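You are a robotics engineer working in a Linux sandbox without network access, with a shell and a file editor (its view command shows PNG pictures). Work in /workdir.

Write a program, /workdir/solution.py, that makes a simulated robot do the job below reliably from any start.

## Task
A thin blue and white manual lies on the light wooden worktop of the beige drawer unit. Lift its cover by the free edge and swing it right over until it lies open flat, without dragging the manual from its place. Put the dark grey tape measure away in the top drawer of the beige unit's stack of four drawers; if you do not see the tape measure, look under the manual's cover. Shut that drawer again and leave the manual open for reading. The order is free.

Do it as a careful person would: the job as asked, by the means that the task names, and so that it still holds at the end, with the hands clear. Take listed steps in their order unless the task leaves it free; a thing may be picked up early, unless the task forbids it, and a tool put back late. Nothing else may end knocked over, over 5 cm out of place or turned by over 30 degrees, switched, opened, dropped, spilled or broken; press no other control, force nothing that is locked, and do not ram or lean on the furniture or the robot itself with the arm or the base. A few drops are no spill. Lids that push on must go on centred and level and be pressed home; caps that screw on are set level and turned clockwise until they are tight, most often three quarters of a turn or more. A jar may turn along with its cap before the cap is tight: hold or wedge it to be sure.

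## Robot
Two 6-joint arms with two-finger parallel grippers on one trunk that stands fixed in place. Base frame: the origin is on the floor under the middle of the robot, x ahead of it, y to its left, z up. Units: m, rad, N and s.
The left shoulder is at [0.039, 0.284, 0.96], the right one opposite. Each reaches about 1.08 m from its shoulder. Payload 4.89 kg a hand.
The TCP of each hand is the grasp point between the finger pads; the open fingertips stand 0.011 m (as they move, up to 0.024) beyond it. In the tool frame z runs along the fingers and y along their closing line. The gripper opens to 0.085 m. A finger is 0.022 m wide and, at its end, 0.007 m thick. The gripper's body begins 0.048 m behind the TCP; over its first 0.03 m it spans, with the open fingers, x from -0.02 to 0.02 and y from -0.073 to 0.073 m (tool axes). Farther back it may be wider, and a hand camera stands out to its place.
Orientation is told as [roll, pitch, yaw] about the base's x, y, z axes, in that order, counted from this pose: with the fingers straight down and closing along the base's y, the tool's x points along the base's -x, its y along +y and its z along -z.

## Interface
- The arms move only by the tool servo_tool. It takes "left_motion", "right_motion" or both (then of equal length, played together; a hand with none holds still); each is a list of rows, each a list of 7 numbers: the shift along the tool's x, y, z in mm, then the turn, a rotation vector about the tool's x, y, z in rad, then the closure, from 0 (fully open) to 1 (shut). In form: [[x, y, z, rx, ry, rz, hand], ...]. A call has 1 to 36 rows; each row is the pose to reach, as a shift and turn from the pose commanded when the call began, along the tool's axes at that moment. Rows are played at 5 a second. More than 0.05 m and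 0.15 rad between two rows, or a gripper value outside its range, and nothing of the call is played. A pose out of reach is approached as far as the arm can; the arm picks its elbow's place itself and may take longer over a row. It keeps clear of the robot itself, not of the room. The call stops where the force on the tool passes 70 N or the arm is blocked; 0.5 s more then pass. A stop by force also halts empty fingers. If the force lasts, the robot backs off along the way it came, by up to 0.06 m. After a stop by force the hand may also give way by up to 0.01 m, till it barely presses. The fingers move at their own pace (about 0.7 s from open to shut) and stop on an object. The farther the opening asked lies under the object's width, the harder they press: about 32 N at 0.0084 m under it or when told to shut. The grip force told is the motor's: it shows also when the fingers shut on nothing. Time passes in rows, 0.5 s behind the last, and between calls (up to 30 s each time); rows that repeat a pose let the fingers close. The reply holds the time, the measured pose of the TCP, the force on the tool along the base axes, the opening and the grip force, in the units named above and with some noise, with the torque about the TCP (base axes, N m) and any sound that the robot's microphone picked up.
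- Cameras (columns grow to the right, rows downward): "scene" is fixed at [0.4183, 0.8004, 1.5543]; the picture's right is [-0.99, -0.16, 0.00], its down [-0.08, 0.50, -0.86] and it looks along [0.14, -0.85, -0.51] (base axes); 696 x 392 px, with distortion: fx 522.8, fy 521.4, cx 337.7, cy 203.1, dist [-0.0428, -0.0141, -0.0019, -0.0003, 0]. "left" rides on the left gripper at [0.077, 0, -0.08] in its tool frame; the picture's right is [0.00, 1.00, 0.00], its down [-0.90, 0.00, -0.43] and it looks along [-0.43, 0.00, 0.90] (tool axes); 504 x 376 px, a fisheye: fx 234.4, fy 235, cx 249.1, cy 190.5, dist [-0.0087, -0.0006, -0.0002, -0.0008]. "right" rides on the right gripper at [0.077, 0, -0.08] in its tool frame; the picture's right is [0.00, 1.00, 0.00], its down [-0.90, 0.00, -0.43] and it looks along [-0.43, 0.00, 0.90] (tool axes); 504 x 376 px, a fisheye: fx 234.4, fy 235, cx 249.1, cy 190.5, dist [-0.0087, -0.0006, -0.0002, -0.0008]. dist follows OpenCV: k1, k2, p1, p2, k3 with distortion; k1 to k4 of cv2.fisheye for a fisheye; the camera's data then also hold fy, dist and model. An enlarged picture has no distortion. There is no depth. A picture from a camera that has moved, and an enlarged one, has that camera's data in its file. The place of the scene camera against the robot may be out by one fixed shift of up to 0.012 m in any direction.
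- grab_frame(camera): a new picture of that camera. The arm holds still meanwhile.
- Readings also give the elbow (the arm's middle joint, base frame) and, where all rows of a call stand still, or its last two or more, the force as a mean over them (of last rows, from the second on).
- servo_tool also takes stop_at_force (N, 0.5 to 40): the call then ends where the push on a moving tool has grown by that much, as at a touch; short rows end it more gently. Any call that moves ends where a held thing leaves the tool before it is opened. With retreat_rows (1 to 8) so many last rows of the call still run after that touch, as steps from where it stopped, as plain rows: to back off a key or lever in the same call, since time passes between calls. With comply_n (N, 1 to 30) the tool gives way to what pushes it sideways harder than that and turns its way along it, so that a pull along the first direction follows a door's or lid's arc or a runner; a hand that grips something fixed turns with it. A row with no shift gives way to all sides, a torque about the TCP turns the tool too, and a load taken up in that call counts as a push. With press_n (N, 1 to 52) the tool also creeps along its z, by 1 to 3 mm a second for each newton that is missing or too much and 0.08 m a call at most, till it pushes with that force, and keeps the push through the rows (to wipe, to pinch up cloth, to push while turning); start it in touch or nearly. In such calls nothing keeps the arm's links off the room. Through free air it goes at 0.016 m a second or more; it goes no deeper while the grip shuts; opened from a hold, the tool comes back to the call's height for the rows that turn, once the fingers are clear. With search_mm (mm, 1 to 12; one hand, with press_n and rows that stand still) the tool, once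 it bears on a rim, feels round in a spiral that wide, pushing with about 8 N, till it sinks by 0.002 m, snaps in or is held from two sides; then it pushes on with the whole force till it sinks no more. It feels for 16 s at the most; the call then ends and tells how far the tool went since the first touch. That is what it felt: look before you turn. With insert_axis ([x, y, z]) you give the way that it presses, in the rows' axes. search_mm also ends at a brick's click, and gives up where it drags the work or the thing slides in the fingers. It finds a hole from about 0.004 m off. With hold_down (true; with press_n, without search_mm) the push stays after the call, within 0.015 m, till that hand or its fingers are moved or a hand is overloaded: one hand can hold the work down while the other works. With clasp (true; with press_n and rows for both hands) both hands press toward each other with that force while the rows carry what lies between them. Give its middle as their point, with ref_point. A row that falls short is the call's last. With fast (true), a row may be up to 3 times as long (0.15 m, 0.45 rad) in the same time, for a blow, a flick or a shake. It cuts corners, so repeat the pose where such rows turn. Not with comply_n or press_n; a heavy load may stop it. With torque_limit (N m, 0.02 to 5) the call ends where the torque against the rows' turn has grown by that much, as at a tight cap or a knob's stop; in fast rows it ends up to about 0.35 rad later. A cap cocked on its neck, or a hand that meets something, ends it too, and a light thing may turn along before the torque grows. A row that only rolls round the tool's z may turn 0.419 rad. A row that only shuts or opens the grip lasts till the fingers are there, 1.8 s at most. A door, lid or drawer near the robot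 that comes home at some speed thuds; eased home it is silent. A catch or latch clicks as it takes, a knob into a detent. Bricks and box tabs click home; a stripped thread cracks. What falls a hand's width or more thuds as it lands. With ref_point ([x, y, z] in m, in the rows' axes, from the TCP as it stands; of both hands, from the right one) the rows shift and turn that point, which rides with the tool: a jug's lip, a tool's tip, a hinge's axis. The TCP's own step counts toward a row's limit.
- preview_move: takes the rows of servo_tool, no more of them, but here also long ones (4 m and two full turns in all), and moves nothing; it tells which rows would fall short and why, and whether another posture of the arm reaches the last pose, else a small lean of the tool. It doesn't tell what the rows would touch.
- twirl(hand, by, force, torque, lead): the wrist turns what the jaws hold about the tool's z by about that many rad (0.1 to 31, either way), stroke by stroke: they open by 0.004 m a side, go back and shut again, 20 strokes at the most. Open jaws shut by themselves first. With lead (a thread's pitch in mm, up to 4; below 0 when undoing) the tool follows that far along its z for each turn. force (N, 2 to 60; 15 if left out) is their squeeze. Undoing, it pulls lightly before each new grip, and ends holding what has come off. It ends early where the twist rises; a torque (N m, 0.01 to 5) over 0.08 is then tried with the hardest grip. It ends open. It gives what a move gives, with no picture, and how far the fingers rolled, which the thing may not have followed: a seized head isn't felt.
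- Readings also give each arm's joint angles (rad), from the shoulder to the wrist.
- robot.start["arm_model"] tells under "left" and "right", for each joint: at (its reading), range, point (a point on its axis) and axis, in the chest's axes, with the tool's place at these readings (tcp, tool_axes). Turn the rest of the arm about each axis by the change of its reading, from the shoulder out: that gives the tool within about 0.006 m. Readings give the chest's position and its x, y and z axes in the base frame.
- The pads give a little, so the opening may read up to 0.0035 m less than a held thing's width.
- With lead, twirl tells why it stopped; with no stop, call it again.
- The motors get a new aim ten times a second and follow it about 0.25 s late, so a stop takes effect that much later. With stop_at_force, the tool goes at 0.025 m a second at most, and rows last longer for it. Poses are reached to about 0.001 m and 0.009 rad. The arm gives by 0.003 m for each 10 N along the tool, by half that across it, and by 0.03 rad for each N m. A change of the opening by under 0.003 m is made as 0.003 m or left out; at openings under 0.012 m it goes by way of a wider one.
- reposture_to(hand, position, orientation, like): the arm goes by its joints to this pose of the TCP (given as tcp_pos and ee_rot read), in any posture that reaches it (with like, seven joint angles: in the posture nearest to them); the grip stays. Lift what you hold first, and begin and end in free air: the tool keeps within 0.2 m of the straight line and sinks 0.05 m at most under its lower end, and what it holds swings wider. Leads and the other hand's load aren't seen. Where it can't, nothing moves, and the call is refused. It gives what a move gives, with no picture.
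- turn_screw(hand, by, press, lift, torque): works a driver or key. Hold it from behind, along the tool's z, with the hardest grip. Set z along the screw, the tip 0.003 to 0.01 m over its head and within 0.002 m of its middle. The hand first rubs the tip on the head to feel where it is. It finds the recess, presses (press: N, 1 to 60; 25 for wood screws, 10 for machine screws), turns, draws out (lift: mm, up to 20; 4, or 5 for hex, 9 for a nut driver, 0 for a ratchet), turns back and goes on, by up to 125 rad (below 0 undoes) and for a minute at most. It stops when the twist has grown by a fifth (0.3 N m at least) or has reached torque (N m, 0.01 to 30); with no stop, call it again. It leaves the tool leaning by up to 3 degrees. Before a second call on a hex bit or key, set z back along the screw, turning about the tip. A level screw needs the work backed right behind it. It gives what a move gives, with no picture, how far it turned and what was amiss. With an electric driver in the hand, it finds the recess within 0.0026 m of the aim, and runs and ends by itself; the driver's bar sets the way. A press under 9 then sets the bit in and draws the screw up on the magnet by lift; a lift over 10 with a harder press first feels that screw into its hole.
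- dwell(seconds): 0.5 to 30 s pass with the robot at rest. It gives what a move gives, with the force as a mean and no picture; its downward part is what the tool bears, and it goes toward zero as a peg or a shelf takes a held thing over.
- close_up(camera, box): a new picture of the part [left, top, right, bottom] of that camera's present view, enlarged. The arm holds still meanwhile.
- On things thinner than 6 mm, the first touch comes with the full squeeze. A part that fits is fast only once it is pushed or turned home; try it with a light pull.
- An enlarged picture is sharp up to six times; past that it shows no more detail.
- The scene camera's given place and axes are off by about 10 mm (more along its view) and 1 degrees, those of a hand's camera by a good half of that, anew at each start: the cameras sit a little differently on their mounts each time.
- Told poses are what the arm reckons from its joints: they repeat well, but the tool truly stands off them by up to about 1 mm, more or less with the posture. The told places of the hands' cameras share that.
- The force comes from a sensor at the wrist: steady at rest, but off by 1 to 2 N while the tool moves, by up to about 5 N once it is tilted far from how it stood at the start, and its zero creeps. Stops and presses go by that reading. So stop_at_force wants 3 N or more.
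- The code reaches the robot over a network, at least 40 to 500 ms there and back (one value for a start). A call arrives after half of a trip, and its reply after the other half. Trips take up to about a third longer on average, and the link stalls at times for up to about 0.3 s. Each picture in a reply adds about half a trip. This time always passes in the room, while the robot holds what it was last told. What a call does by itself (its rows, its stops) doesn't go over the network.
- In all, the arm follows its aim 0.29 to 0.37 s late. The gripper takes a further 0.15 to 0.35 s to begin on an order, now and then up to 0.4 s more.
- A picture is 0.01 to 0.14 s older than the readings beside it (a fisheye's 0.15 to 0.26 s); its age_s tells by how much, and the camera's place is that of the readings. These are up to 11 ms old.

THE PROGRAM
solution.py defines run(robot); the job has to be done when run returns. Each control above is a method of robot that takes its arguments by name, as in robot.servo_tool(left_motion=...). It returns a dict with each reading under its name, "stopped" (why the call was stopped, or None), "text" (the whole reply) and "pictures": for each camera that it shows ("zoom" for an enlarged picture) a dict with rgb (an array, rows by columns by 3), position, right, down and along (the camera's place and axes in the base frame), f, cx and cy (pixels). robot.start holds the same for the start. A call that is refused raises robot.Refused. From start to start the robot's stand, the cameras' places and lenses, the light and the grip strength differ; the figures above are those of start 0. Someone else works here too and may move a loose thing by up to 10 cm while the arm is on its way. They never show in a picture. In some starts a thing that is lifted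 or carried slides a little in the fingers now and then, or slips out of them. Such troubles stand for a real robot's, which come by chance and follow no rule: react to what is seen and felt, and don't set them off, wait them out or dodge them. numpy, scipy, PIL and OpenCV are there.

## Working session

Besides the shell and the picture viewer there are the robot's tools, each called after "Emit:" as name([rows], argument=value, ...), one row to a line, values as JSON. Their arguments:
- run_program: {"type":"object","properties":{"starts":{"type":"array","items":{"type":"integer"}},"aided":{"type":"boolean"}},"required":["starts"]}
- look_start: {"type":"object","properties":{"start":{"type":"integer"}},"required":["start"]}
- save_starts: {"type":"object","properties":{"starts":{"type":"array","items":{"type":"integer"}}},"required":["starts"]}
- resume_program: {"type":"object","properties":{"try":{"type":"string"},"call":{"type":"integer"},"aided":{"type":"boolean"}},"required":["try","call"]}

Start 0 reads:
t: 0.0
left_tcp_pos: [0.5183, 0.2133, 1.1842]
left_ee_rot: [0.0, 0.0, 0.0]
left_force: [0.0, 0.0, 0.0]
left_moment: [0.0, 0.0, 0.0]
left_gripper_width: 0.0852
left_gripper_force: 0.0
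left_joint angles: [0.154, -0.012, 0.0, 1.478, 1.464, 1.571, 0.154]
left_elbow: [0.054, 0.414, 1.3851]
right_tcp_pos: [0.4913, -0.269, 1.242]
right_ee_rot: [0.002, 0.0, 0.0]
right_force: [0.0, 0.0, 0.0]
right_moment: [0.0, 0.0, 0.0]
right_gripper_width: 0.0852
right_gripper_force: 0.1
right_joint angles: [0.038, -0.099, 0.0, 1.408, 1.309, 1.569, 0.038]
right_elbow: [0.018, -0.4151, 1.3829]
chest position: [0.0001, -0.0002, 0.9599]
chest axes: [[1.0, 0.0, 0.0], [0.0, 1.0, 0.0], [0.0, 0.0, 1.0]]
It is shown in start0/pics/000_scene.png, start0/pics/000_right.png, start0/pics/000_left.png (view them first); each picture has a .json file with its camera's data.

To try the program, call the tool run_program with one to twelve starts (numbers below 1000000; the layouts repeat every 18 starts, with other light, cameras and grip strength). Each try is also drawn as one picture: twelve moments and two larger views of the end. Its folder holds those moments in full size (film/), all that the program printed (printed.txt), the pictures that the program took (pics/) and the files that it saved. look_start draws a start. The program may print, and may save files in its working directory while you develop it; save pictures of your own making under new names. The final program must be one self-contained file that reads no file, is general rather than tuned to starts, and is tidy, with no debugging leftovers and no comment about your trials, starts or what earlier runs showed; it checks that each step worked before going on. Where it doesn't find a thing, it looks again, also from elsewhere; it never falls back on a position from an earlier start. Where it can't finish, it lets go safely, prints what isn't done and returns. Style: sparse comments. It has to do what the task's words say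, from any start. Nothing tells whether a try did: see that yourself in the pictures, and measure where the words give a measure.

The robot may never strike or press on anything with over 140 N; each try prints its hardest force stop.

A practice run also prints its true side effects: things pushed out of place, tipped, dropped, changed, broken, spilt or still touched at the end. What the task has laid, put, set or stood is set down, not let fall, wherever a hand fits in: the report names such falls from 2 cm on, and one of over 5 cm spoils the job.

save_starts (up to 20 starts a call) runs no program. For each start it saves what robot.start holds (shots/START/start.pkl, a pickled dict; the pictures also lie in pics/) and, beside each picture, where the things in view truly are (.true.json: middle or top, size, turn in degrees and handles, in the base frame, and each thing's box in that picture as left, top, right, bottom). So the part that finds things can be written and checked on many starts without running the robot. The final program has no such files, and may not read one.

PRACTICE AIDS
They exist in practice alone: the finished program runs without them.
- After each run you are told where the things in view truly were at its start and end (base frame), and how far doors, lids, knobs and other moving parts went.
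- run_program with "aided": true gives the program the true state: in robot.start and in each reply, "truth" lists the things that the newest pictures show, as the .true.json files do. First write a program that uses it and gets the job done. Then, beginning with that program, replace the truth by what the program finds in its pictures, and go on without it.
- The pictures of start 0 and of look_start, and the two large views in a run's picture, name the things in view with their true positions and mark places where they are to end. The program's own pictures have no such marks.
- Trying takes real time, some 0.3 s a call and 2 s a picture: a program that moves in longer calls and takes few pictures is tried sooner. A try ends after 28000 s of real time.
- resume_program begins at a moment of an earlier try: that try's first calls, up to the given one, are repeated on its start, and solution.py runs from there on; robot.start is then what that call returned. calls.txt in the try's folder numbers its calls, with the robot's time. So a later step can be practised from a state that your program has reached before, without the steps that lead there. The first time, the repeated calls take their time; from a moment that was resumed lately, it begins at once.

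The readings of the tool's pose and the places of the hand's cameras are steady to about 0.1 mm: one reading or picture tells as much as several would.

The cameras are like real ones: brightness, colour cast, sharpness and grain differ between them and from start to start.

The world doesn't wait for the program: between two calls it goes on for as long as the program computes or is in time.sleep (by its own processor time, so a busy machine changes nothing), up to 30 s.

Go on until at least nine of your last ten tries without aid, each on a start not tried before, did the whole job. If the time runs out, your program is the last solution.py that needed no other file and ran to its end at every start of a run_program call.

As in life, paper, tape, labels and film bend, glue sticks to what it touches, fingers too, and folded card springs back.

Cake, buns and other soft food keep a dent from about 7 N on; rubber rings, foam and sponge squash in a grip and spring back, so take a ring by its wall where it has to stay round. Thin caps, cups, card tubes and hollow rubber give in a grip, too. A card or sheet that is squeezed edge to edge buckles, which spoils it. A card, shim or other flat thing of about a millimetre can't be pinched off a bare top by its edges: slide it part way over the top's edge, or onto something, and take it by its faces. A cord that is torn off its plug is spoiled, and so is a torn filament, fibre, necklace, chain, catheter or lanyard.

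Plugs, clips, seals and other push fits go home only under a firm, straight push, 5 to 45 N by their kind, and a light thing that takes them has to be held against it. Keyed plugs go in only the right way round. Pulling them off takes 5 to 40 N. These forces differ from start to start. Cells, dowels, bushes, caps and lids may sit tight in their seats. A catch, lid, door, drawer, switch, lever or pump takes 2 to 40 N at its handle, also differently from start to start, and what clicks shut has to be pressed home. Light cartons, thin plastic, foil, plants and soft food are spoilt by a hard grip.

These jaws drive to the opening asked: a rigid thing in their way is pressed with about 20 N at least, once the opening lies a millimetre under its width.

```bash
cd /workdir; ls -laR . | head -50; cat start0/pics/*.json; nproc; python3 -c "import cv2, scipy, numpy; print(cv2.__version__, scipy.__version__, numpy.__version__)"; pip list 2>/dev/null
```

```text
.:
total 16
drwxr-xr-x  4 agent agent 4096 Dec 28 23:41 .
drwxr-xr-x 22 root  root  4096 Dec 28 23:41 ..
drwxr-xr-x  2 agent agent 4096 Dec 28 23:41 pics
drwxr-xr-x  3 agent agent 4096 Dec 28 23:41 start0

./pics:
total 8
drwxr-xr-x 2 agent agent 4096 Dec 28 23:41 .
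drwxr-xr-x 4 agent agent 4096 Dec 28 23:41 ..

./start0:
total 12
drwxr-xr-x 3 agent agent 4096 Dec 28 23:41 .
drwxr-xr-x 4 agent agent 4096 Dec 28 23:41 ..
drwxr-xr-x 2 agent agent 4096 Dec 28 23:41 pics

./start0/pics:
total 876
drwxr-xr-x 2 agent agent   4096 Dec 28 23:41 .
drwxr-xr-x 3 agent agent   4096 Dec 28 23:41 ..
-rw-r--r-- 1 agent agent    272 Jan  1  1970 000_left.json
-rw-r--r-- 1 agent agent 237206 Jan  1  1970 000_left.png
-rw-r--r-- 1 agent agent    275 Jan  1  1970 000_right.json
-rw-r--r-- 1 agent agent 239891 Jan  1  1970 000_right.png
-rw-r--r-- 1 agent agent    278 Jan  1  1970 000_scene.json
-rw-r--r-- 1 agent agent 393983 Jan  1  1970 000_scene.png
{"position": [0.4405, 0.2135, 1.2638], "right": [-0.0013, 1.0, 0.0005], "down": [0.9027, 0.001, 0.4303], "along": [0.4303, 0.001, -0.9027], "f": 234.4, "cx": 249.1, "cy": 190.5, "fy": 235.0, "dist": [-0.0087, -0.0006, -0.0002, -0.0008], "model": "fisheye", "age_s": 0.207}{"position": [0.4151, -0.2699, 1.3224], "right": [-0.0022, 1.0, 0.0017], "down": [0.9026, 0.0013, 0.4307], "along": [0.4307, 0.0025, -0.9026], "f": 234.4, "cx": 249.1, "cy": 190.5, "fy": 235.0, "dist": [-0.0087, -0.0006, -0.0002, -0.0008], "model": "fisheye", "age_s": 0.221}{"position": [0.4183, 0.8004, 1.5543], "right": [-0.9865, -0.1636, 0.0], "down": [-0.0836, 0.5041, -0.8596], "along": [0.1406, -0.848, -0.511], "f": 522.8, "cx": 337.7, "cy": 203.1, "fy": 521.4, "dist": [-0.0428, -0.0141, -0.0019, -0.0003, 0], "model": "radial", "age_s": 0.116}2
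4.12.0 1.16.1 2.3.5
```

View /workdir/start0/pics/000_scene.png

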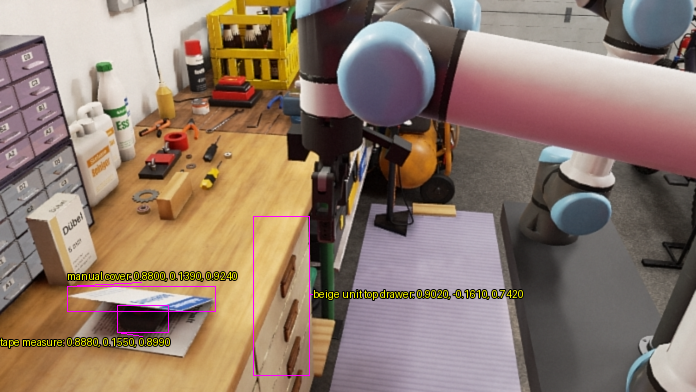

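View /workdir/start0/pics/000_right.png

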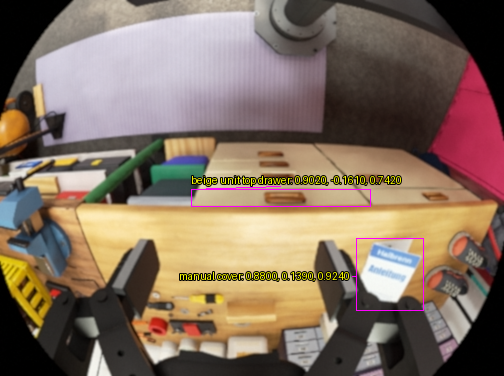

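View /workdir/start0/pics/000_left.png

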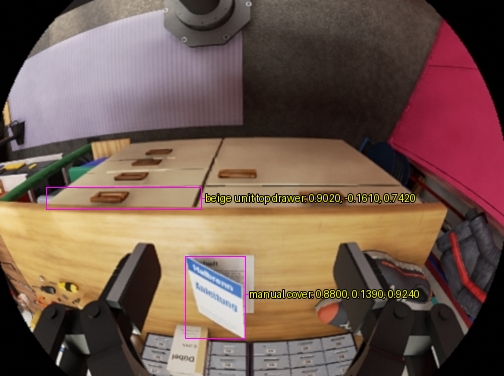

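Emit:
save_starts(starts=[0,1,2,3,4,5,6,7,8,9,10,11,12,13,14,15,16,17,18,19])

```text
shots/0: start.pkl, pics/000_scene.true.json, pics/000_right.true.json, pics/000_left.true.json
shots/1: start.pkl, pics/000_scene.true.json, pics/000_right.true.json, pics/000_left.true.json
shots/2: start.pkl, pics/000_scene.true.json, pics/000_right.true.json, pics/000_left.true.json
shots/3: start.pkl, pics/000_scene.true.json, pics/000_right.true.json, pics/000_left.true.json
shots/4: start.pkl, pics/000_scene.true.json, pics/000_right.true.json, pics/000_left.true.json
shots/5: start.pkl, pics/000_scene.true.json, pics/000_right.true.json, pics/000_left.true.json
shots/6: start.pkl, pics/000_scene.true.json, pics/000_right.true.json, pics/000_left.true.json
shots/7: start.pkl, pics/000_scene.true.json, pics/000_right.true.json, pics/000_left.true.json
shots/8: start.pkl, pics/000_scene.true.json, pics/000_right.true.json, pics/000_left.true.json
shots/9: start.pkl, pics/000_scene.true.json, pics/000_right.true.json, pics/000_left.true.json
shots/10: start.pkl, pics/000_scene.true.json, pics/000_right.true.json, pics/000_left.true.json
shots/11: start.pkl, pics/000_scene.true.json, pics/000_right.true.json, pics/000_left.true.json
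shots/12: start.pkl, pics/000_scene.true.json, pics/000_right.true.json, pics/000_left.true.json
shots/13: start.pkl, pics/000_scene.true.json, pics/000_right.true.json, pics/000_left.true.json
shots/14: start.pkl, pics/000_scene.true.json, pics/000_right.true.json, pics/000_left.true.json
shots/15: start.pkl, pics/000_scene.true.json, pics/000_right.true.json, pics/000_left.true.json
shots/16: start.pkl, pics/000_scene.true.json, pics/000_right.true.json, pics/000_left.true.json
shots/17: start.pkl, pics/000_scene.true.json, pics/000_right.true.json, pics/000_left.true.json
shots/18: start.pkl, pics/000_scene.true.json, pics/000_right.true.json, pics/000_left.true.json
shots/19: start.pkl, pics/000_scene.true.json, pics/000_right.true.json, pics/000_left.true.json
```

```bash
cd /workdir; ls -R shots/0; cat shots/0/pics/*true.json; python3 -c "
import pickle
d=pickle.load(open('shots/0/start.pkl','rb'))
for k,v in d.items():
    if k=='pictures':
        for c,p in v.items(): print(c,{a:(b if a!='rgb' else b.shape) for a,b in p.items()})
    else: print(k,v)
"
```

```text
shots/0:
pics
start.pkl

shots/0/pics:
000_left.json
000_left.png
000_left.true.json
000_right.json
000_right.png
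000_right.true.json
000_scene.json
000_scene.png
000_scene.true.json
{"time_s": 0.0, "things": [{"name": "manual cover", "centre": [0.88, 0.139, 0.924], "handles": [[0.88, 0.199, 0.963]], "moves": "turns", "axis": [1.0, 0.0, 0.0], "pivot": [0.88, 0.076, 0.884], "now": 32.7, "shut_open": [0.0, 178.0], "box": [185, 256, 245, 338]}, {"name": "beige unit top drawer", "centre": [0.902, -0.161, 0.742], "handles": [[0.691, -0.16, 0.787]], "moves": "slides", "axis": [-1.0, 0.0, 0.0], "now": 0.0, "shut_open": [0.0, 0.4], "box": [46, 187, 201, 209]}, {"name": "tape measure", "centre": [0.888, 0.155, 0.899], "size": [0.085, 0.06, 0.03], "yaw": 0.0, "tilt": 0, "foot_top_z": [0.884, 0.914]}]}{"time_s": 0.0, "things": [{"name": "manual cover", "centre": [0.88, 0.139, 0.924], "handles": [[0.88, 0.199, 0.963]], "moves": "turns", "axis": [1.0, 0.0, 0.0], "pivot": [0.88, 0.076, 0.884], "now": 32.7, "shut_open": [0.0, 178.0], "box": [356, 238, 423, 310]}, {"name": "beige unit top drawer", "centre": [0.902, -0.161, 0.742], "handles": [[0.691, -0.16, 0.787]], "moves": "slides", "axis": [-1.0, 0.0, 0.0], "now": 0.0, "shut_open": [0.0, 0.4], "box": [191, 189, 370, 206]}, {"name": "tape measure", "centre": [0.888, 0.155, 0.899], "size": [0.085, 0.06, 0.03], "yaw": 0.0, "tilt": 0, "foot_top_z": [0.884, 0.914]}]}{"time_s": 0.0, "things": [{"name": "manual cover", "centre": [0.88, 0.139, 0.924], "handles": [[0.88, 0.199, 0.963]], "moves": "turns", "axis": [1.0, 0.0, 0.0], "pivot": [0.88, 0.076, 0.884], "now": 32.7, "shut_open": [0.0, 178.0], "box": [67, 286, 215, 311]}, {"name": "beige unit top drawer", "centre": [0.902, -0.161, 0.742], "handles": [[0.691, -0.16, 0.787]], "moves": "slides", "axis": [-1.0, 0.0, 0.0], "now": 0.0, "shut_open": [0.0, 0.4], "box": [253, 216, 309, 375]}, {"name": "tape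 measure", "centre": [0.888, 0.155, 0.899], "size": [0.085, 0.06, 0.03], "yaw": 0.0, "tilt": 0, "foot_top_z": [0.884, 0.914], "box": [117, 305, 168, 332]}]}stopped None
text t: 0.0
left_tcp_pos: [0.5183, 0.2133, 1.1842]
left_ee_rot: [0.0, 0.0, 0.0]
left_force: [0.0, 0.0, 0.0]
left_moment: [0.0, 0.0, 0.0]
left_gripper_width: 0.0852
left_gripper_force: 0.0
left_joint angles: [0.154, -0.012, 0.0, 1.478, 1.464, 1.571, 0.154]
left_elbow: [0.054, 0.414, 1.3851]
right_tcp_pos: [0.4913, -0.269, 1.242]
right_ee_rot: [0.002, 0.0, 0.0]
right_force: [0.0, 0.0, 0.0]
right_moment: [0.0, 0.0, 0.0]
right_gripper_width: 0.0852
right_gripper_force: 0.1
right_joint angles: [0.038, -0.099, 0.0, 1.408, 1.309, 1.569, 0.038]
right_elbow: [0.018, -0.4151, 1.3829]
chest position: [0.0001, -0.0002, 0.9599]
chest axes: [[1.0, 0.0, 0.0], [0.0, 1.0, 0.0], [0.0, 0.0, 1.0]]
t 0.0
left_tcp_pos [0.5183, 0.2133, 1.1842]
left_ee_rot [0.0, 0.0, 0.0]
left_force [0.0, 0.0, 0.0]
left_moment [0.0, 0.0, 0.0]
left_gripper_width 0.0852
left_gripper_force 0.0
left_joint angles [0.154, -0.012, 0.0, 1.478, 1.464, 1.571, 0.154]
left_elbow [0.054, 0.414, 1.3851]
right_tcp_pos [0.4913, -0.269, 1.242]
right_ee_rot [0.002, 0.0, 0.0]
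right_force [0.0, 0.0, 0.0]
right_moment [0.0, 0.0, 0.0]
right_gripper_width 0.0852
right_gripper_force 0.1
right_joint angles [0.038, -0.099, 0.0, 1.408, 1.309, 1.569, 0.038]
right_elbow [0.018, -0.4151, 1.3829]
chest position [0.0001, -0.0002, 0.9599]
chest axes [[1.0, 0.0, 0.0], [0.0, 1.0, 0.0], [0.0, 0.0, 1.0]]
scene {'position': array([0.4183, 0.8004, 1.5543]), 'right': array([-0.9865, -0.1636,  0.    ]), 'down': array([-0.0836,  0.5041, -0.8596]), 'along': array([ 0.1406, -0.848 , -0.511 ]), 'f': 522.8, 'cx': 337.7, 'cy': 203.1, 'fy': 521.4, 'dist': array([-0.0428, -0.0141, -0.0019, -0.0003,  0.    ]), 'model': 'radial', 'age_s': 0.116, 'rgb': (392, 696, 3)}
right {'position': array([ 0.4151, -0.2699,  1.3224]), 'right': array([-0.0022,  1.    ,  0.0017]), 'down': array([0.9026, 0.0013, 0.4307]), 'along': array([ 0.4307,  0.0025, -0.9026]), 'f': 234.4, 'cx': 249.1, 'cy': 190.5, 'fy': 235.0, 'dist': array([-0.0087, -0.0006, -0.0002, -0.0008]), 'model': 'fisheye', 'age_s': 0.221, 'rgb': (376, 504, 3)}
left {'position': array([0.4405, 0.2135, 1.2638]), 'right': array([-1.3e-03,  1.0e+00,  5.0e-04]), 'down': array([0.9027, 0.001 , 0.4303]), 'along': array([ 0.4303,  0.001 , -0.9027]), 'f': 234.4, 'cx': 249.1, 'cy': 190.5, 'fy': 235.0, 'dist': array([-0.0087, -0.0006, -0.0002, -0.0008]), 'model': 'fisheye', 'age_s': 0.207, 'rgb': (376, 504, 3)}
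arm_model {'left': {'at': [0.15359, -0.01222, 0.0, 1.4776, 1.46503, 1.57062, 0.15341], 'range': [[-2.96706, 2.96706], [-1.65806, 1.95477], [0.0, 0.0], [0.03491, 2.86234], [-1.15192, 4.76475], [-2.96706, 2.96706], [-3.05433, 3.05433]], 'point': [[0.06, 0.42, 0.0], [0.0389, 0.2836, 0.0], [0.0389, 0.2836, 0.0], [0.0538, 0.4139, 0.425], [0.439, 0.3542, 0.4662], [0.4196, 0.2287, 0.4662], [0.5184, 0.2134, 0.3662]], 'axis': [[0.0, 0.0, -1.0], [0.153, 0.9882, 0.0], [0.0, 0.0, 0.0], [0.153, 0.9882, 0.0], [-0.153, -0.9882, 0.0], [0.9882, -0.153, -0.0004], [0.0004, 0.0001, 1.0]], 'slides': [False, False, False, False, False, False, False], 'tcp': [0.5183, 0.2134, 0.2241], 'tool_axes': [[-1.0, 0.0003, 0.0004], [0.0003, 1.0, -0.0001], [-0.0004, -0.0001, -1.0]]}, 'right': {'at': [0.03857, -0.09879, 0.0, 1.40813, 1.30952, 1.56975, 0.03805], 'range': [[-2.96706, 2.96706], [-1.65806, 1.95477], [0.0, 0.0], [0.03491, 2.86234], [-1.15192, 4.76475], [-2.96706, 2.96706], [-3.05433, 3.05433]], 'point': [[0.06, -0.42, 0.0], [0.0547, -0.2821, 0.0], [0.0547, -0.2821, 0.0], [0.0178, -0.4146, 0.4229], [0.3962, -0.4, 0.5242], [0.3914, -0.2731, 0.5242], [0.4913, -0.2692, 0.4243]], 'axis': [[0.0, 0.0, 1.0], [-0.0385, 0.9993, 0.0], [0.0, 0.0, 0.0], [-0.0385, 0.9993, 0.0], [0.0385, -0.9993, 0.0], [-0.9993, -0.0385, -0.0001], [0.0001, 0.0011, -1.0]], 'slides': [False, False, False, False, False, False, False], 'tcp': [0.4913, -0.269, 0.2822], 'tool_axes': [[-1.0, -0.0005, -0.0001], [-0.0005, 1.0, 0.0011], [0.0001, 0.0011, -1.0]]}}
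```

```bash
cd /workdir; python3 -c "
import pickle,json,glob
for s in range(20):
    d=pickle.load(open(f'shots/{s}/start.pkl','rb'))
    print('==',s,d['left_tcp_pos'],d['left_ee_rot'],d['right_tcp_pos'],d['right_ee_rot'],d['chest position'], d['pictures']['scene']['position'], d['pictures']['scene']['along'])
    seen={}
    for f in glob.glob(f'shots/{s}/pics/*true.json'):
        for t in json.load(open(f))['things']:
            t.pop('box',None); seen[t['name']]=t
    for t in seen.values(): print('   ',t)
"
mkdir -p view; python3 -c "
from PIL import Image, ImageDraw
for g in range(0,20,4):
    W=Image.new('RGB',(696+504*2,392*4))
    for i,s in enumerate(range(g,g+4)):
        for c,x in (('scene',0),('right',696),('left',1200)):
            W.paste(Image.open(f'shots/{s}/pics/000_{c}.png'),(x,i*392))
        ImageDraw.Draw(W).text((5,i*392+5),str(s),fill='red')
    W.save(f'view/g{g}.png')
"
```

```text
== 0 [0.5183, 0.2133, 1.1842] [0.0, 0.0, 0.0] [0.4913, -0.269, 1.242] [0.002, 0.0, 0.0] [0.0001, -0.0002, 0.9599] [0.4183 0.8004 1.5543] [ 0.1406 -0.848  -0.511 ]
    {'name': 'manual cover', 'centre': [0.88, 0.139, 0.924], 'handles': [[0.88, 0.199, 0.963]], 'moves': 'turns', 'axis': [1.0, 0.0, 0.0], 'pivot': [0.88, 0.076, 0.884], 'now': 32.7, 'shut_open': [0.0, 178.0]}
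    {'name': 'beige unit top drawer', 'centre': [0.902, -0.161, 0.742], 'handles': [[0.691, -0.16, 0.787]], 'moves': 'slides', 'axis': [-1.0, 0.0, 0.0], 'now': 0.0, 'shut_open': [0.0, 0.4]}
    {'name': 'tape measure', 'centre': [0.888, 0.155, 0.899], 'size': [0.085, 0.06, 0.03], 'yaw': 0.0, 'tilt': 0, 'foot_top_z': [0.884, 0.914]}
== 1 [0.5957, 0.3501, 1.164] [0.0, 0.0, 0.0] [0.3608, -0.1434, 1.263] [0.002, 0.002, -0.004] [-0.0, -0.0, 0.9602] [-0.137   1.0778  1.3962] [ 0.5232 -0.8122 -0.2581]
    {'name': 'manual cover', 'centre': [0.93, 0.189, 0.924], 'handles': [[0.93, 0.249, 0.963]], 'moves': 'turns', 'axis': [1.0, 0.0, 0.0], 'pivot': [0.93, 0.126, 0.884], 'now': 32.7, 'shut_open': [0.0, 178.0]}
    {'name': 'beige unit top drawer', 'centre': [0.952, -0.111, 0.742], 'handles': [[0.741, -0.11, 0.787]], 'moves': 'slides', 'axis': [-1.0, 0.0, 0.0], 'now': 0.0, 'shut_open': [0.0, 0.4]}
    {'name': 'tape measure', 'centre': [0.938, 0.205, 0.899], 'size': [0.085, 0.06, 0.03], 'yaw': 0.0, 'tilt': 0, 'foot_top_z': [0.884, 0.914]}
== 2 [0.5177, 0.2149, 1.2134] [0.0, 0.0, 0.0] [0.444, -0.1669, 1.2285] [0.002, -0.001, 0.0] [-0.0001, 0.0, 0.96] [ 0.1377 -0.9359  1.981 ] [ 0.287   0.6809 -0.6738]
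    {'name': 'manual cover', 'centre': [0.93, 0.139, 0.924], 'handles': [[0.93, 0.199, 0.963]], 'moves': 'turns', 'axis': [1.0, 0.0, 0.0], 'pivot': [0.93, 0.076, 0.884], 'now': 32.7, 'shut_open': [0.0, 178.0]}
    {'name': 'beige unit top drawer', 'centre': [0.952, -0.161, 0.742], 'handles': [[0.741, -0.16, 0.787]], 'moves': 'slides', 'axis': [-1.0, 0.0, 0.0], 'now': 0.0, 'shut_open': [0.0, 0.4]}
== 3 [0.5277, 0.1885, 1.1956] [0.0, 0.0, 0.0] [0.5122, -0.2274, 1.2014] [0.0, 0.0, 0.0] [0.0001, 0.0001, 0.96] [0.0178 0.732  1.2631] [ 0.6128 -0.7555 -0.2317]
    {'name': 'manual cover', 'centre': [0.88, 0.139, 0.924], 'handles': [[0.88, 0.199, 0.963]], 'moves': 'turns', 'axis': [1.0, 0.0, 0.0], 'pivot': [0.88, 0.076, 0.884], 'now': 32.7, 'shut_open': [0.0, 178.0]}
    {'name': 'beige unit top drawer', 'centre': [0.902, -0.161, 0.742], 'handles': [[0.691, -0.16, 0.787]], 'moves': 'slides', 'axis': [-1.0, 0.0, 0.0], 'now': 0.0, 'shut_open': [0.0, 0.4]}
    {'name': 'tape measure', 'centre': [0.888, 0.155, 0.899], 'size': [0.085, 0.06, 0.03], 'yaw': 0.0, 'tilt': 0, 'foot_top_z': [0.884, 0.914]}
== 4 [0.3622, 0.6312, 1.2107] [0.0, 0.0, 0.0] [0.4442, -0.1659, 1.2097] [0.0, -0.002, 0.0] [0.0001, -0.0, 0.96] [-0.049   0.7988  1.9973] [ 0.4725 -0.4947 -0.7295]
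    {'name': 'manual cover', 'centre': [0.93, 0.189, 0.924], 'handles': [[0.93, 0.249, 0.963]], 'moves': 'turns', 'axis': [1.0, 0.0, 0.0], 'pivot': [0.93, 0.126, 0.884], 'now': 32.7, 'shut_open': [0.0, 178.0]}
    {'name': 'beige unit top drawer', 'centre': [0.952, -0.111, 0.742], 'handles': [[0.741, -0.11, 0.787]], 'moves': 'slides', 'axis': [-1.0, 0.0, 0.0], 'now': 0.0, 'shut_open': [0.0, 0.4]}
    {'name': 'tape measure', 'centre': [0.938, 0.205, 0.899], 'size': [0.085, 0.06, 0.03], 'yaw': 0.0, 'tilt': 0, 'foot_top_z': [0.884, 0.914]}
== 5 [0.4472, 0.1558, 1.2272] [0.0, 0.0, -0.002] [0.4462, -0.1616, 1.2157] [0.0, -0.002, 0.0] [0.0002, -0.0001, 0.9601] [ 0.0668 -1.0079  1.8866] [ 0.333   0.7222 -0.6062]
    {'name': 'manual cover', 'centre': [0.93, 0.139, 0.924], 'handles': [[0.93, 0.199, 0.963]], 'moves': 'turns', 'axis': [1.0, 0.0, 0.0], 'pivot': [0.93, 0.076, 0.884], 'now': 32.7, 'shut_open': [0.0, 178.0]}
    {'name': 'beige unit top drawer', 'centre': [0.952, -0.161, 0.742], 'handles': [[0.741, -0.16, 0.787]], 'moves': 'slides', 'axis': [-1.0, 0.0, 0.0], 'now': 0.0, 'shut_open': [0.0, 0.4]}
== 6 [0.3647, 0.6153, 1.2573] [0.0, 0.0, 0.0] [0.4351, -0.1874, 1.2273] [0.0, -0.002, 0.002] [-0.0001, -0.0002, 0.96] [0.1608 0.5934 1.807 ] [ 0.4517 -0.5707 -0.6858]
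    {'name': 'manual cover', 'centre': [0.88, 0.139, 0.924], 'handles': [[0.88, 0.199, 0.963]], 'moves': 'turns', 'axis': [1.0, 0.0, 0.0], 'pivot': [0.88, 0.076, 0.884], 'now': 32.7, 'shut_open': [0.0, 178.0]}
    {'name': 'beige unit top drawer', 'centre': [0.902, -0.161, 0.742], 'handles': [[0.691, -0.16, 0.787]], 'moves': 'slides', 'axis': [-1.0, 0.0, 0.0], 'now': 0.0, 'shut_open': [0.0, 0.4]}
    {'name': 'tape measure', 'centre': [0.888, 0.155, 0.899], 'size': [0.085, 0.06, 0.03], 'yaw': 0.0, 'tilt': 0, 'foot_top_z': [0.884, 0.914]}
== 7 [0.4338, 0.1908, 1.2569] [-0.002, 0.0, 0.0] [0.5487, -0.2394, 1.1873] [0.0, 0.0, 0.0] [0.0001, 0.0, 0.96] [0.3892 0.6469 1.7537] [ 0.3499 -0.6276 -0.6955]
    {'name': 'manual cover', 'centre': [0.93, 0.189, 0.924], 'handles': [[0.93, 0.249, 0.963]], 'moves': 'turns', 'axis': [1.0, 0.0, 0.0], 'pivot': [0.93, 0.126, 0.884], 'now': 32.7, 'shut_open': [0.0, 178.0]}
    {'name': 'beige unit top drawer', 'centre': [0.952, -0.111, 0.742], 'handles': [[0.741, -0.11, 0.787]], 'moves': 'slides', 'axis': [-1.0, 0.0, 0.0], 'now': 0.0, 'shut_open': [0.0, 0.4]}
    {'name': 'tape measure', 'centre': [0.938, 0.205, 0.899], 'size': [0.085, 0.06, 0.03], 'yaw': 0.0, 'tilt': 0, 'foot_top_z': [0.884, 0.914]}
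== 8 [0.5222, 0.204, 1.181] [0.0, 0.0, 0.0] [0.5103, -0.232, 1.17] [0.0, 0.0, 0.0] [0.0, -0.0001, 0.9599] [ 0.1661 -0.8251  2.0862] [ 0.3463  0.5708 -0.7445]
    {'name': 'manual cover', 'centre': [0.93, 0.139, 0.924], 'handles': [[0.93, 0.199, 0.963]], 'moves': 'turns', 'axis': [1.0, 0.0, 0.0], 'pivot': [0.93, 0.076, 0.884], 'now': 32.7, 'shut_open': [0.0, 178.0]}
    {'name': 'beige unit top drawer', 'centre': [0.952, -0.161, 0.742], 'handles': [[0.741, -0.16, 0.787]], 'moves': 'slides', 'axis': [-1.0, 0.0, 0.0], 'now': 0.0, 'shut_open': [0.0, 0.4]}
== 9 [0.5394, 0.1531, 1.1639] [0.0, 0.0, 0.0] [0.4353, -0.1881, 1.2528] [0.0, -0.002, 0.0] [-0.0, 0.0001, 0.9599] [0.1971 0.6956 1.5631] [ 0.4718 -0.7187 -0.5107]
    {'name': 'manual cover', 'centre': [0.88, 0.139, 0.924], 'handles': [[0.88, 0.199, 0.963]], 'moves': 'turns', 'axis': [1.0, 0.0, 0.0], 'pivot': [0.88, 0.076, 0.884], 'now': 32.7, 'shut_open': [0.0, 178.0]}
    {'name': 'beige unit top drawer', 'centre': [0.902, -0.161, 0.742], 'handles': [[0.691, -0.16, 0.787]], 'moves': 'slides', 'axis': [-1.0, 0.0, 0.0], 'now': 0.0, 'shut_open': [0.0, 0.4]}
    {'name': 'tape measure', 'centre': [0.888, 0.155, 0.899], 'size': [0.085, 0.06, 0.03], 'yaw': 0.0, 'tilt': 0, 'foot_top_z': [0.884, 0.914]}
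    {'name': 'manual', 'centre': [0.88, 0.15, 0.882], 'size': [0.148, 0.21, 0.004], 'yaw': 90.0, 'tilt': 0, 'foot_top_z': [0.88, 0.884]}
== 10 [0.4221, 0.2165, 1.2682] [0.0, 0.0, 0.0] [0.4319, -0.1976, 1.2413] [0.0, 0.0, 0.0] [-0.0001, 0.0, 0.96] [0.1983 0.8632 1.2693] [ 0.3875 -0.8944 -0.2233]
    {'name': 'manual cover', 'centre': [0.93, 0.189, 0.924], 'handles': [[0.93, 0.249, 0.963]], 'moves': 'turns', 'axis': [1.0, 0.0, 0.0], 'pivot': [0.93, 0.126, 0.884], 'now': 32.7, 'shut_open': [0.0, 178.0]}
    {'name': 'beige unit top drawer', 'centre': [0.952, -0.111, 0.742], 'handles': [[0.741, -0.11, 0.787]], 'moves': 'slides', 'axis': [-1.0, 0.0, 0.0], 'now': 0.0, 'shut_open': [0.0, 0.4]}
    {'name': 'tape measure', 'centre': [0.938, 0.205, 0.899], 'size': [0.085, 0.06, 0.03], 'yaw': 0.0, 'tilt': 0, 'foot_top_z': [0.884, 0.914]}
== 11 [0.5219, 0.2047, 1.2044] [0.0, 0.0, 0.002] [0.5132, -0.2263, 1.2034] [0.002, 0.0, 0.002] [-0.0001, -0.0001, 0.9601] [0.232  0.8578 1.1922] [ 0.3538 -0.9228 -0.1526]
    {'name': 'manual cover', 'centre': [0.93, 0.139, 0.924], 'handles': [[0.93, 0.199, 0.963]], 'moves': 'turns', 'axis': [1.0, 0.0, 0.0], 'pivot': [0.93, 0.076, 0.884], 'now': 32.7, 'shut_open': [0.0, 178.0]}
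    {'name': 'beige unit top drawer', 'centre': [0.952, -0.161, 0.742], 'handles': [[0.741, -0.16, 0.787]], 'moves': 'slides', 'axis': [-1.0, 0.0, 0.0], 'now': 0.0, 'shut_open': [0.0, 0.4]}
    {'name': 'tape measure', 'centre': [0.938, 0.155, 0.899], 'size': [0.085, 0.06, 0.03], 'yaw': 0.0, 'tilt': 0, 'foot_top_z': [0.884, 0.914]}
== 12 [0.3615, 0.617, 1.2394] [0.002, 0.0, 0.0] [0.4409, -0.1769, 1.244] [0.0, -0.002, 0.002] [0.0001, 0.0001, 0.9601] [1.0338 0.7993 1.7067] [-0.5222 -0.5726 -0.632 ]
    {'name': 'manual cover', 'centre': [0.88, 0.139, 0.924], 'handles': [[0.88, 0.199, 0.963]], 'moves': 'turns', 'axis': [1.0, 0.0, 0.0], 'pivot': [0.88, 0.076, 0.884], 'now': 32.7, 'shut_open': [0.0, 178.0]}
    {'name': 'beige unit top drawer', 'centre': [0.902, -0.161, 0.742], 'handles': [[0.691, -0.16, 0.787]], 'moves': 'slides', 'axis': [-1.0, 0.0, 0.0], 'now': 0.0, 'shut_open': [0.0, 0.4]}
    {'name': 'tape measure', 'centre': [0.888, 0.155, 0.899], 'size': [0.085, 0.06, 0.03], 'yaw': 0.0, 'tilt': 0, 'foot_top_z': [0.884, 0.914]}
== 13 [0.5408, 0.2894, 1.1614] [0.0, 0.0, 0.0] [0.454, -0.1362, 1.224] [0.0, 0.0, 0.0] [0.0001, -0.0001, 0.9601] [0.0245 0.7163 1.3775] [ 0.6456 -0.6839 -0.3398]
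    {'name': 'manual cover', 'centre': [0.93, 0.189, 0.924], 'handles': [[0.93, 0.249, 0.963]], 'moves': 'turns', 'axis': [1.0, 0.0, 0.0], 'pivot': [0.93, 0.126, 0.884], 'now': 32.7, 'shut_open': [0.0, 178.0]}
    {'name': 'beige unit top drawer', 'centre': [0.952, -0.111, 0.742], 'handles': [[0.741, -0.11, 0.787]], 'moves': 'slides', 'axis': [-1.0, 0.0, 0.0], 'now': 0.0, 'shut_open': [0.0, 0.4]}
    {'name': 'tape measure', 'centre': [0.938, 0.205, 0.899], 'size': [0.085, 0.06, 0.03], 'yaw': 0.0, 'tilt': 0, 'foot_top_z': [0.884, 0.914]}
== 14 [0.3784, 0.6102, 1.2174] [0.0, 0.0, 0.0] [0.5016, -0.2499, 1.2038] [-0.001, -0.002, 0.0] [0.0003, 0.0002, 0.9599] [0.6464 0.9791 1.6046] [-0.0805 -0.843  -0.5318]
    {'name': 'manual cover', 'centre': [0.93, 0.139, 0.924], 'handles': [[0.93, 0.199, 0.963]], 'moves': 'turns', 'axis': [1.0, 0.0, 0.0], 'pivot': [0.93, 0.076, 0.884], 'now': 32.7, 'shut_open': [0.0, 178.0]}
    {'name': 'beige unit top drawer', 'centre': [0.952, -0.161, 0.742], 'handles': [[0.741, -0.16, 0.787]], 'moves': 'slides', 'axis': [-1.0, 0.0, 0.0], 'now': 0.0, 'shut_open': [0.0, 0.4]}
    {'name': 'tape measure', 'centre': [0.938, 0.155, 0.899], 'size': [0.085, 0.06, 0.03], 'yaw': 0.0, 'tilt': 0, 'foot_top_z': [0.884, 0.914]}
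== 15 [0.4999, 0.2546, 1.1922] [0.0, 0.0, 0.002] [0.509, -0.234, 1.222] [0.0, 0.0, 0.0] [-0.0001, -0.0002, 0.96] [0.9049 0.7722 1.6635] [-0.2583 -0.7253 -0.6381]
    {'name': 'manual cover', 'centre': [0.93, 0.189, 0.924], 'handles': [[0.93, 0.249, 0.963]], 'moves': 'turns', 'axis': [1.0, 0.0, 0.0], 'pivot': [0.93, 0.126, 0.884], 'now': 32.7, 'shut_open': [0.0, 178.0]}
    {'name': 'beige unit top drawer', 'centre': [0.952, -0.111, 0.742], 'handles': [[0.741, -0.11, 0.787]], 'moves': 'slides', 'axis': [-1.0, 0.0, 0.0], 'now': 0.0, 'shut_open': [0.0, 0.4]}
    {'name': 'tape measure', 'centre': [0.938, 0.205, 0.899], 'size': [0.085, 0.06, 0.03], 'yaw': 0.0, 'tilt': 0, 'foot_top_z': [0.884, 0.914]}
== 16 [0.3624, 0.6164, 1.2469] [-0.004, 0.002, 0.0] [0.6032, -0.3286, 1.1686] [0.0, 0.002, 0.0] [-0.0001, 0.0001, 0.9599] [0.3161 0.6555 1.8437] [ 0.2684 -0.6731 -0.6891]
    {'name': 'manual cover', 'centre': [0.93, 0.139, 0.924], 'handles': [[0.93, 0.199, 0.963]], 'moves': 'turns', 'axis': [1.0, 0.0, 0.0], 'pivot': [0.93, 0.076, 0.884], 'now': 32.7, 'shut_open': [0.0, 178.0]}
    {'name': 'beige unit top drawer', 'centre': [0.952, -0.161, 0.742], 'handles': [[0.741, -0.16, 0.787]], 'moves': 'slides', 'axis': [-1.0, 0.0, 0.0], 'now': 0.0, 'shut_open': [0.0, 0.4]}
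    {'name': 'tape measure', 'centre': [0.938, 0.155, 0.899], 'size': [0.085, 0.06, 0.03], 'yaw': 0.0, 'tilt': 0, 'foot_top_z': [0.884, 0.914]}
== 17 [0.4327, 0.1942, 1.2371] [0.0, 0.0, 0.0] [0.5021, -0.2489, 1.198] [0.0, 0.002, 0.002] [-0.0, 0.0, 0.9601] [0.3685 0.6422 1.7037] [ 0.3661 -0.6715 -0.6442]
    {'name': 'manual cover', 'centre': [0.93, 0.139, 0.924], 'handles': [[0.93, 0.199, 0.963]], 'moves': 'turns', 'axis': [1.0, 0.0, 0.0], 'pivot': [0.93, 0.076, 0.884], 'now': 32.7, 'shut_open': [0.0, 178.0]}
    {'name': 'beige unit top drawer', 'centre': [0.952, -0.161, 0.742], 'handles': [[0.741, -0.16, 0.787]], 'moves': 'slides', 'axis': [-1.0, 0.0, 0.0], 'now': 0.0, 'shut_open': [0.0, 0.4]}
    {'name': 'tape measure', 'centre': [0.938, 0.155, 0.899], 'size': [0.085, 0.06, 0.03], 'yaw': 0.0, 'tilt': 0, 'foot_top_z': [0.884, 0.914]}
== 18 [0.4363, 0.1854, 1.2607] [-0.001, 0.0, 0.0] [0.4848, -0.2825, 1.2304] [0.0, 0.0, -0.002] [-0.0001, -0.0002, 0.9599] [0.2595 0.6665 1.6429] [ 0.4014 -0.7045 -0.5853]
    {'name': 'manual cover', 'centre': [0.88, 0.139, 0.924], 'handles': [[0.88, 0.199, 0.963]], 'moves': 'turns', 'axis': [1.0, 0.0, 0.0], 'pivot': [0.88, 0.076, 0.884], 'now': 32.7, 'shut_open': [0.0, 178.0]}
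    {'name': 'beige unit top drawer', 'centre': [0.902, -0.161, 0.742], 'handles': [[0.691, -0.16, 0.787]], 'moves': 'slides', 'axis': [-1.0, 0.0, 0.0], 'now': 0.0, 'shut_open': [0.0, 0.4]}
    {'name': 'tape measure', 'centre': [0.888, 0.155, 0.899], 'size': [0.085, 0.06, 0.03], 'yaw': 0.0, 'tilt': 0, 'foot_top_z': [0.884, 0.914]}
== 19 [0.5282, 0.1883, 1.1585] [0.0, 0.0, 0.0] [0.5114, -0.2294, 1.2004] [0.0, 0.0, 0.0] [0.0001, -0.0, 0.96] [0.2288 0.9041 1.9446] [ 0.2777 -0.6992 -0.6588]
    {'name': 'manual cover', 'centre': [0.93, 0.189, 0.924], 'handles': [[0.93, 0.249, 0.963]], 'moves': 'turns', 'axis': [1.0, 0.0, 0.0], 'pivot': [0.93, 0.126, 0.884], 'now': 32.7, 'shut_open': [0.0, 178.0]}
    {'name': 'beige unit top drawer', 'centre': [0.952, -0.111, 0.742], 'handles': [[0.741, -0.11, 0.787]], 'moves': 'slides', 'axis': [-1.0, 0.0, 0.0], 'now': 0.0, 'shut_open': [0.0, 0.4]}
    {'name': 'tape measure', 'centre': [0.938, 0.205, 0.899], 'size': [0.085, 0.06, 0.03], 'yaw': 0.0, 'tilt': 0, 'foot_top_z': [0.884, 0.914]}
```

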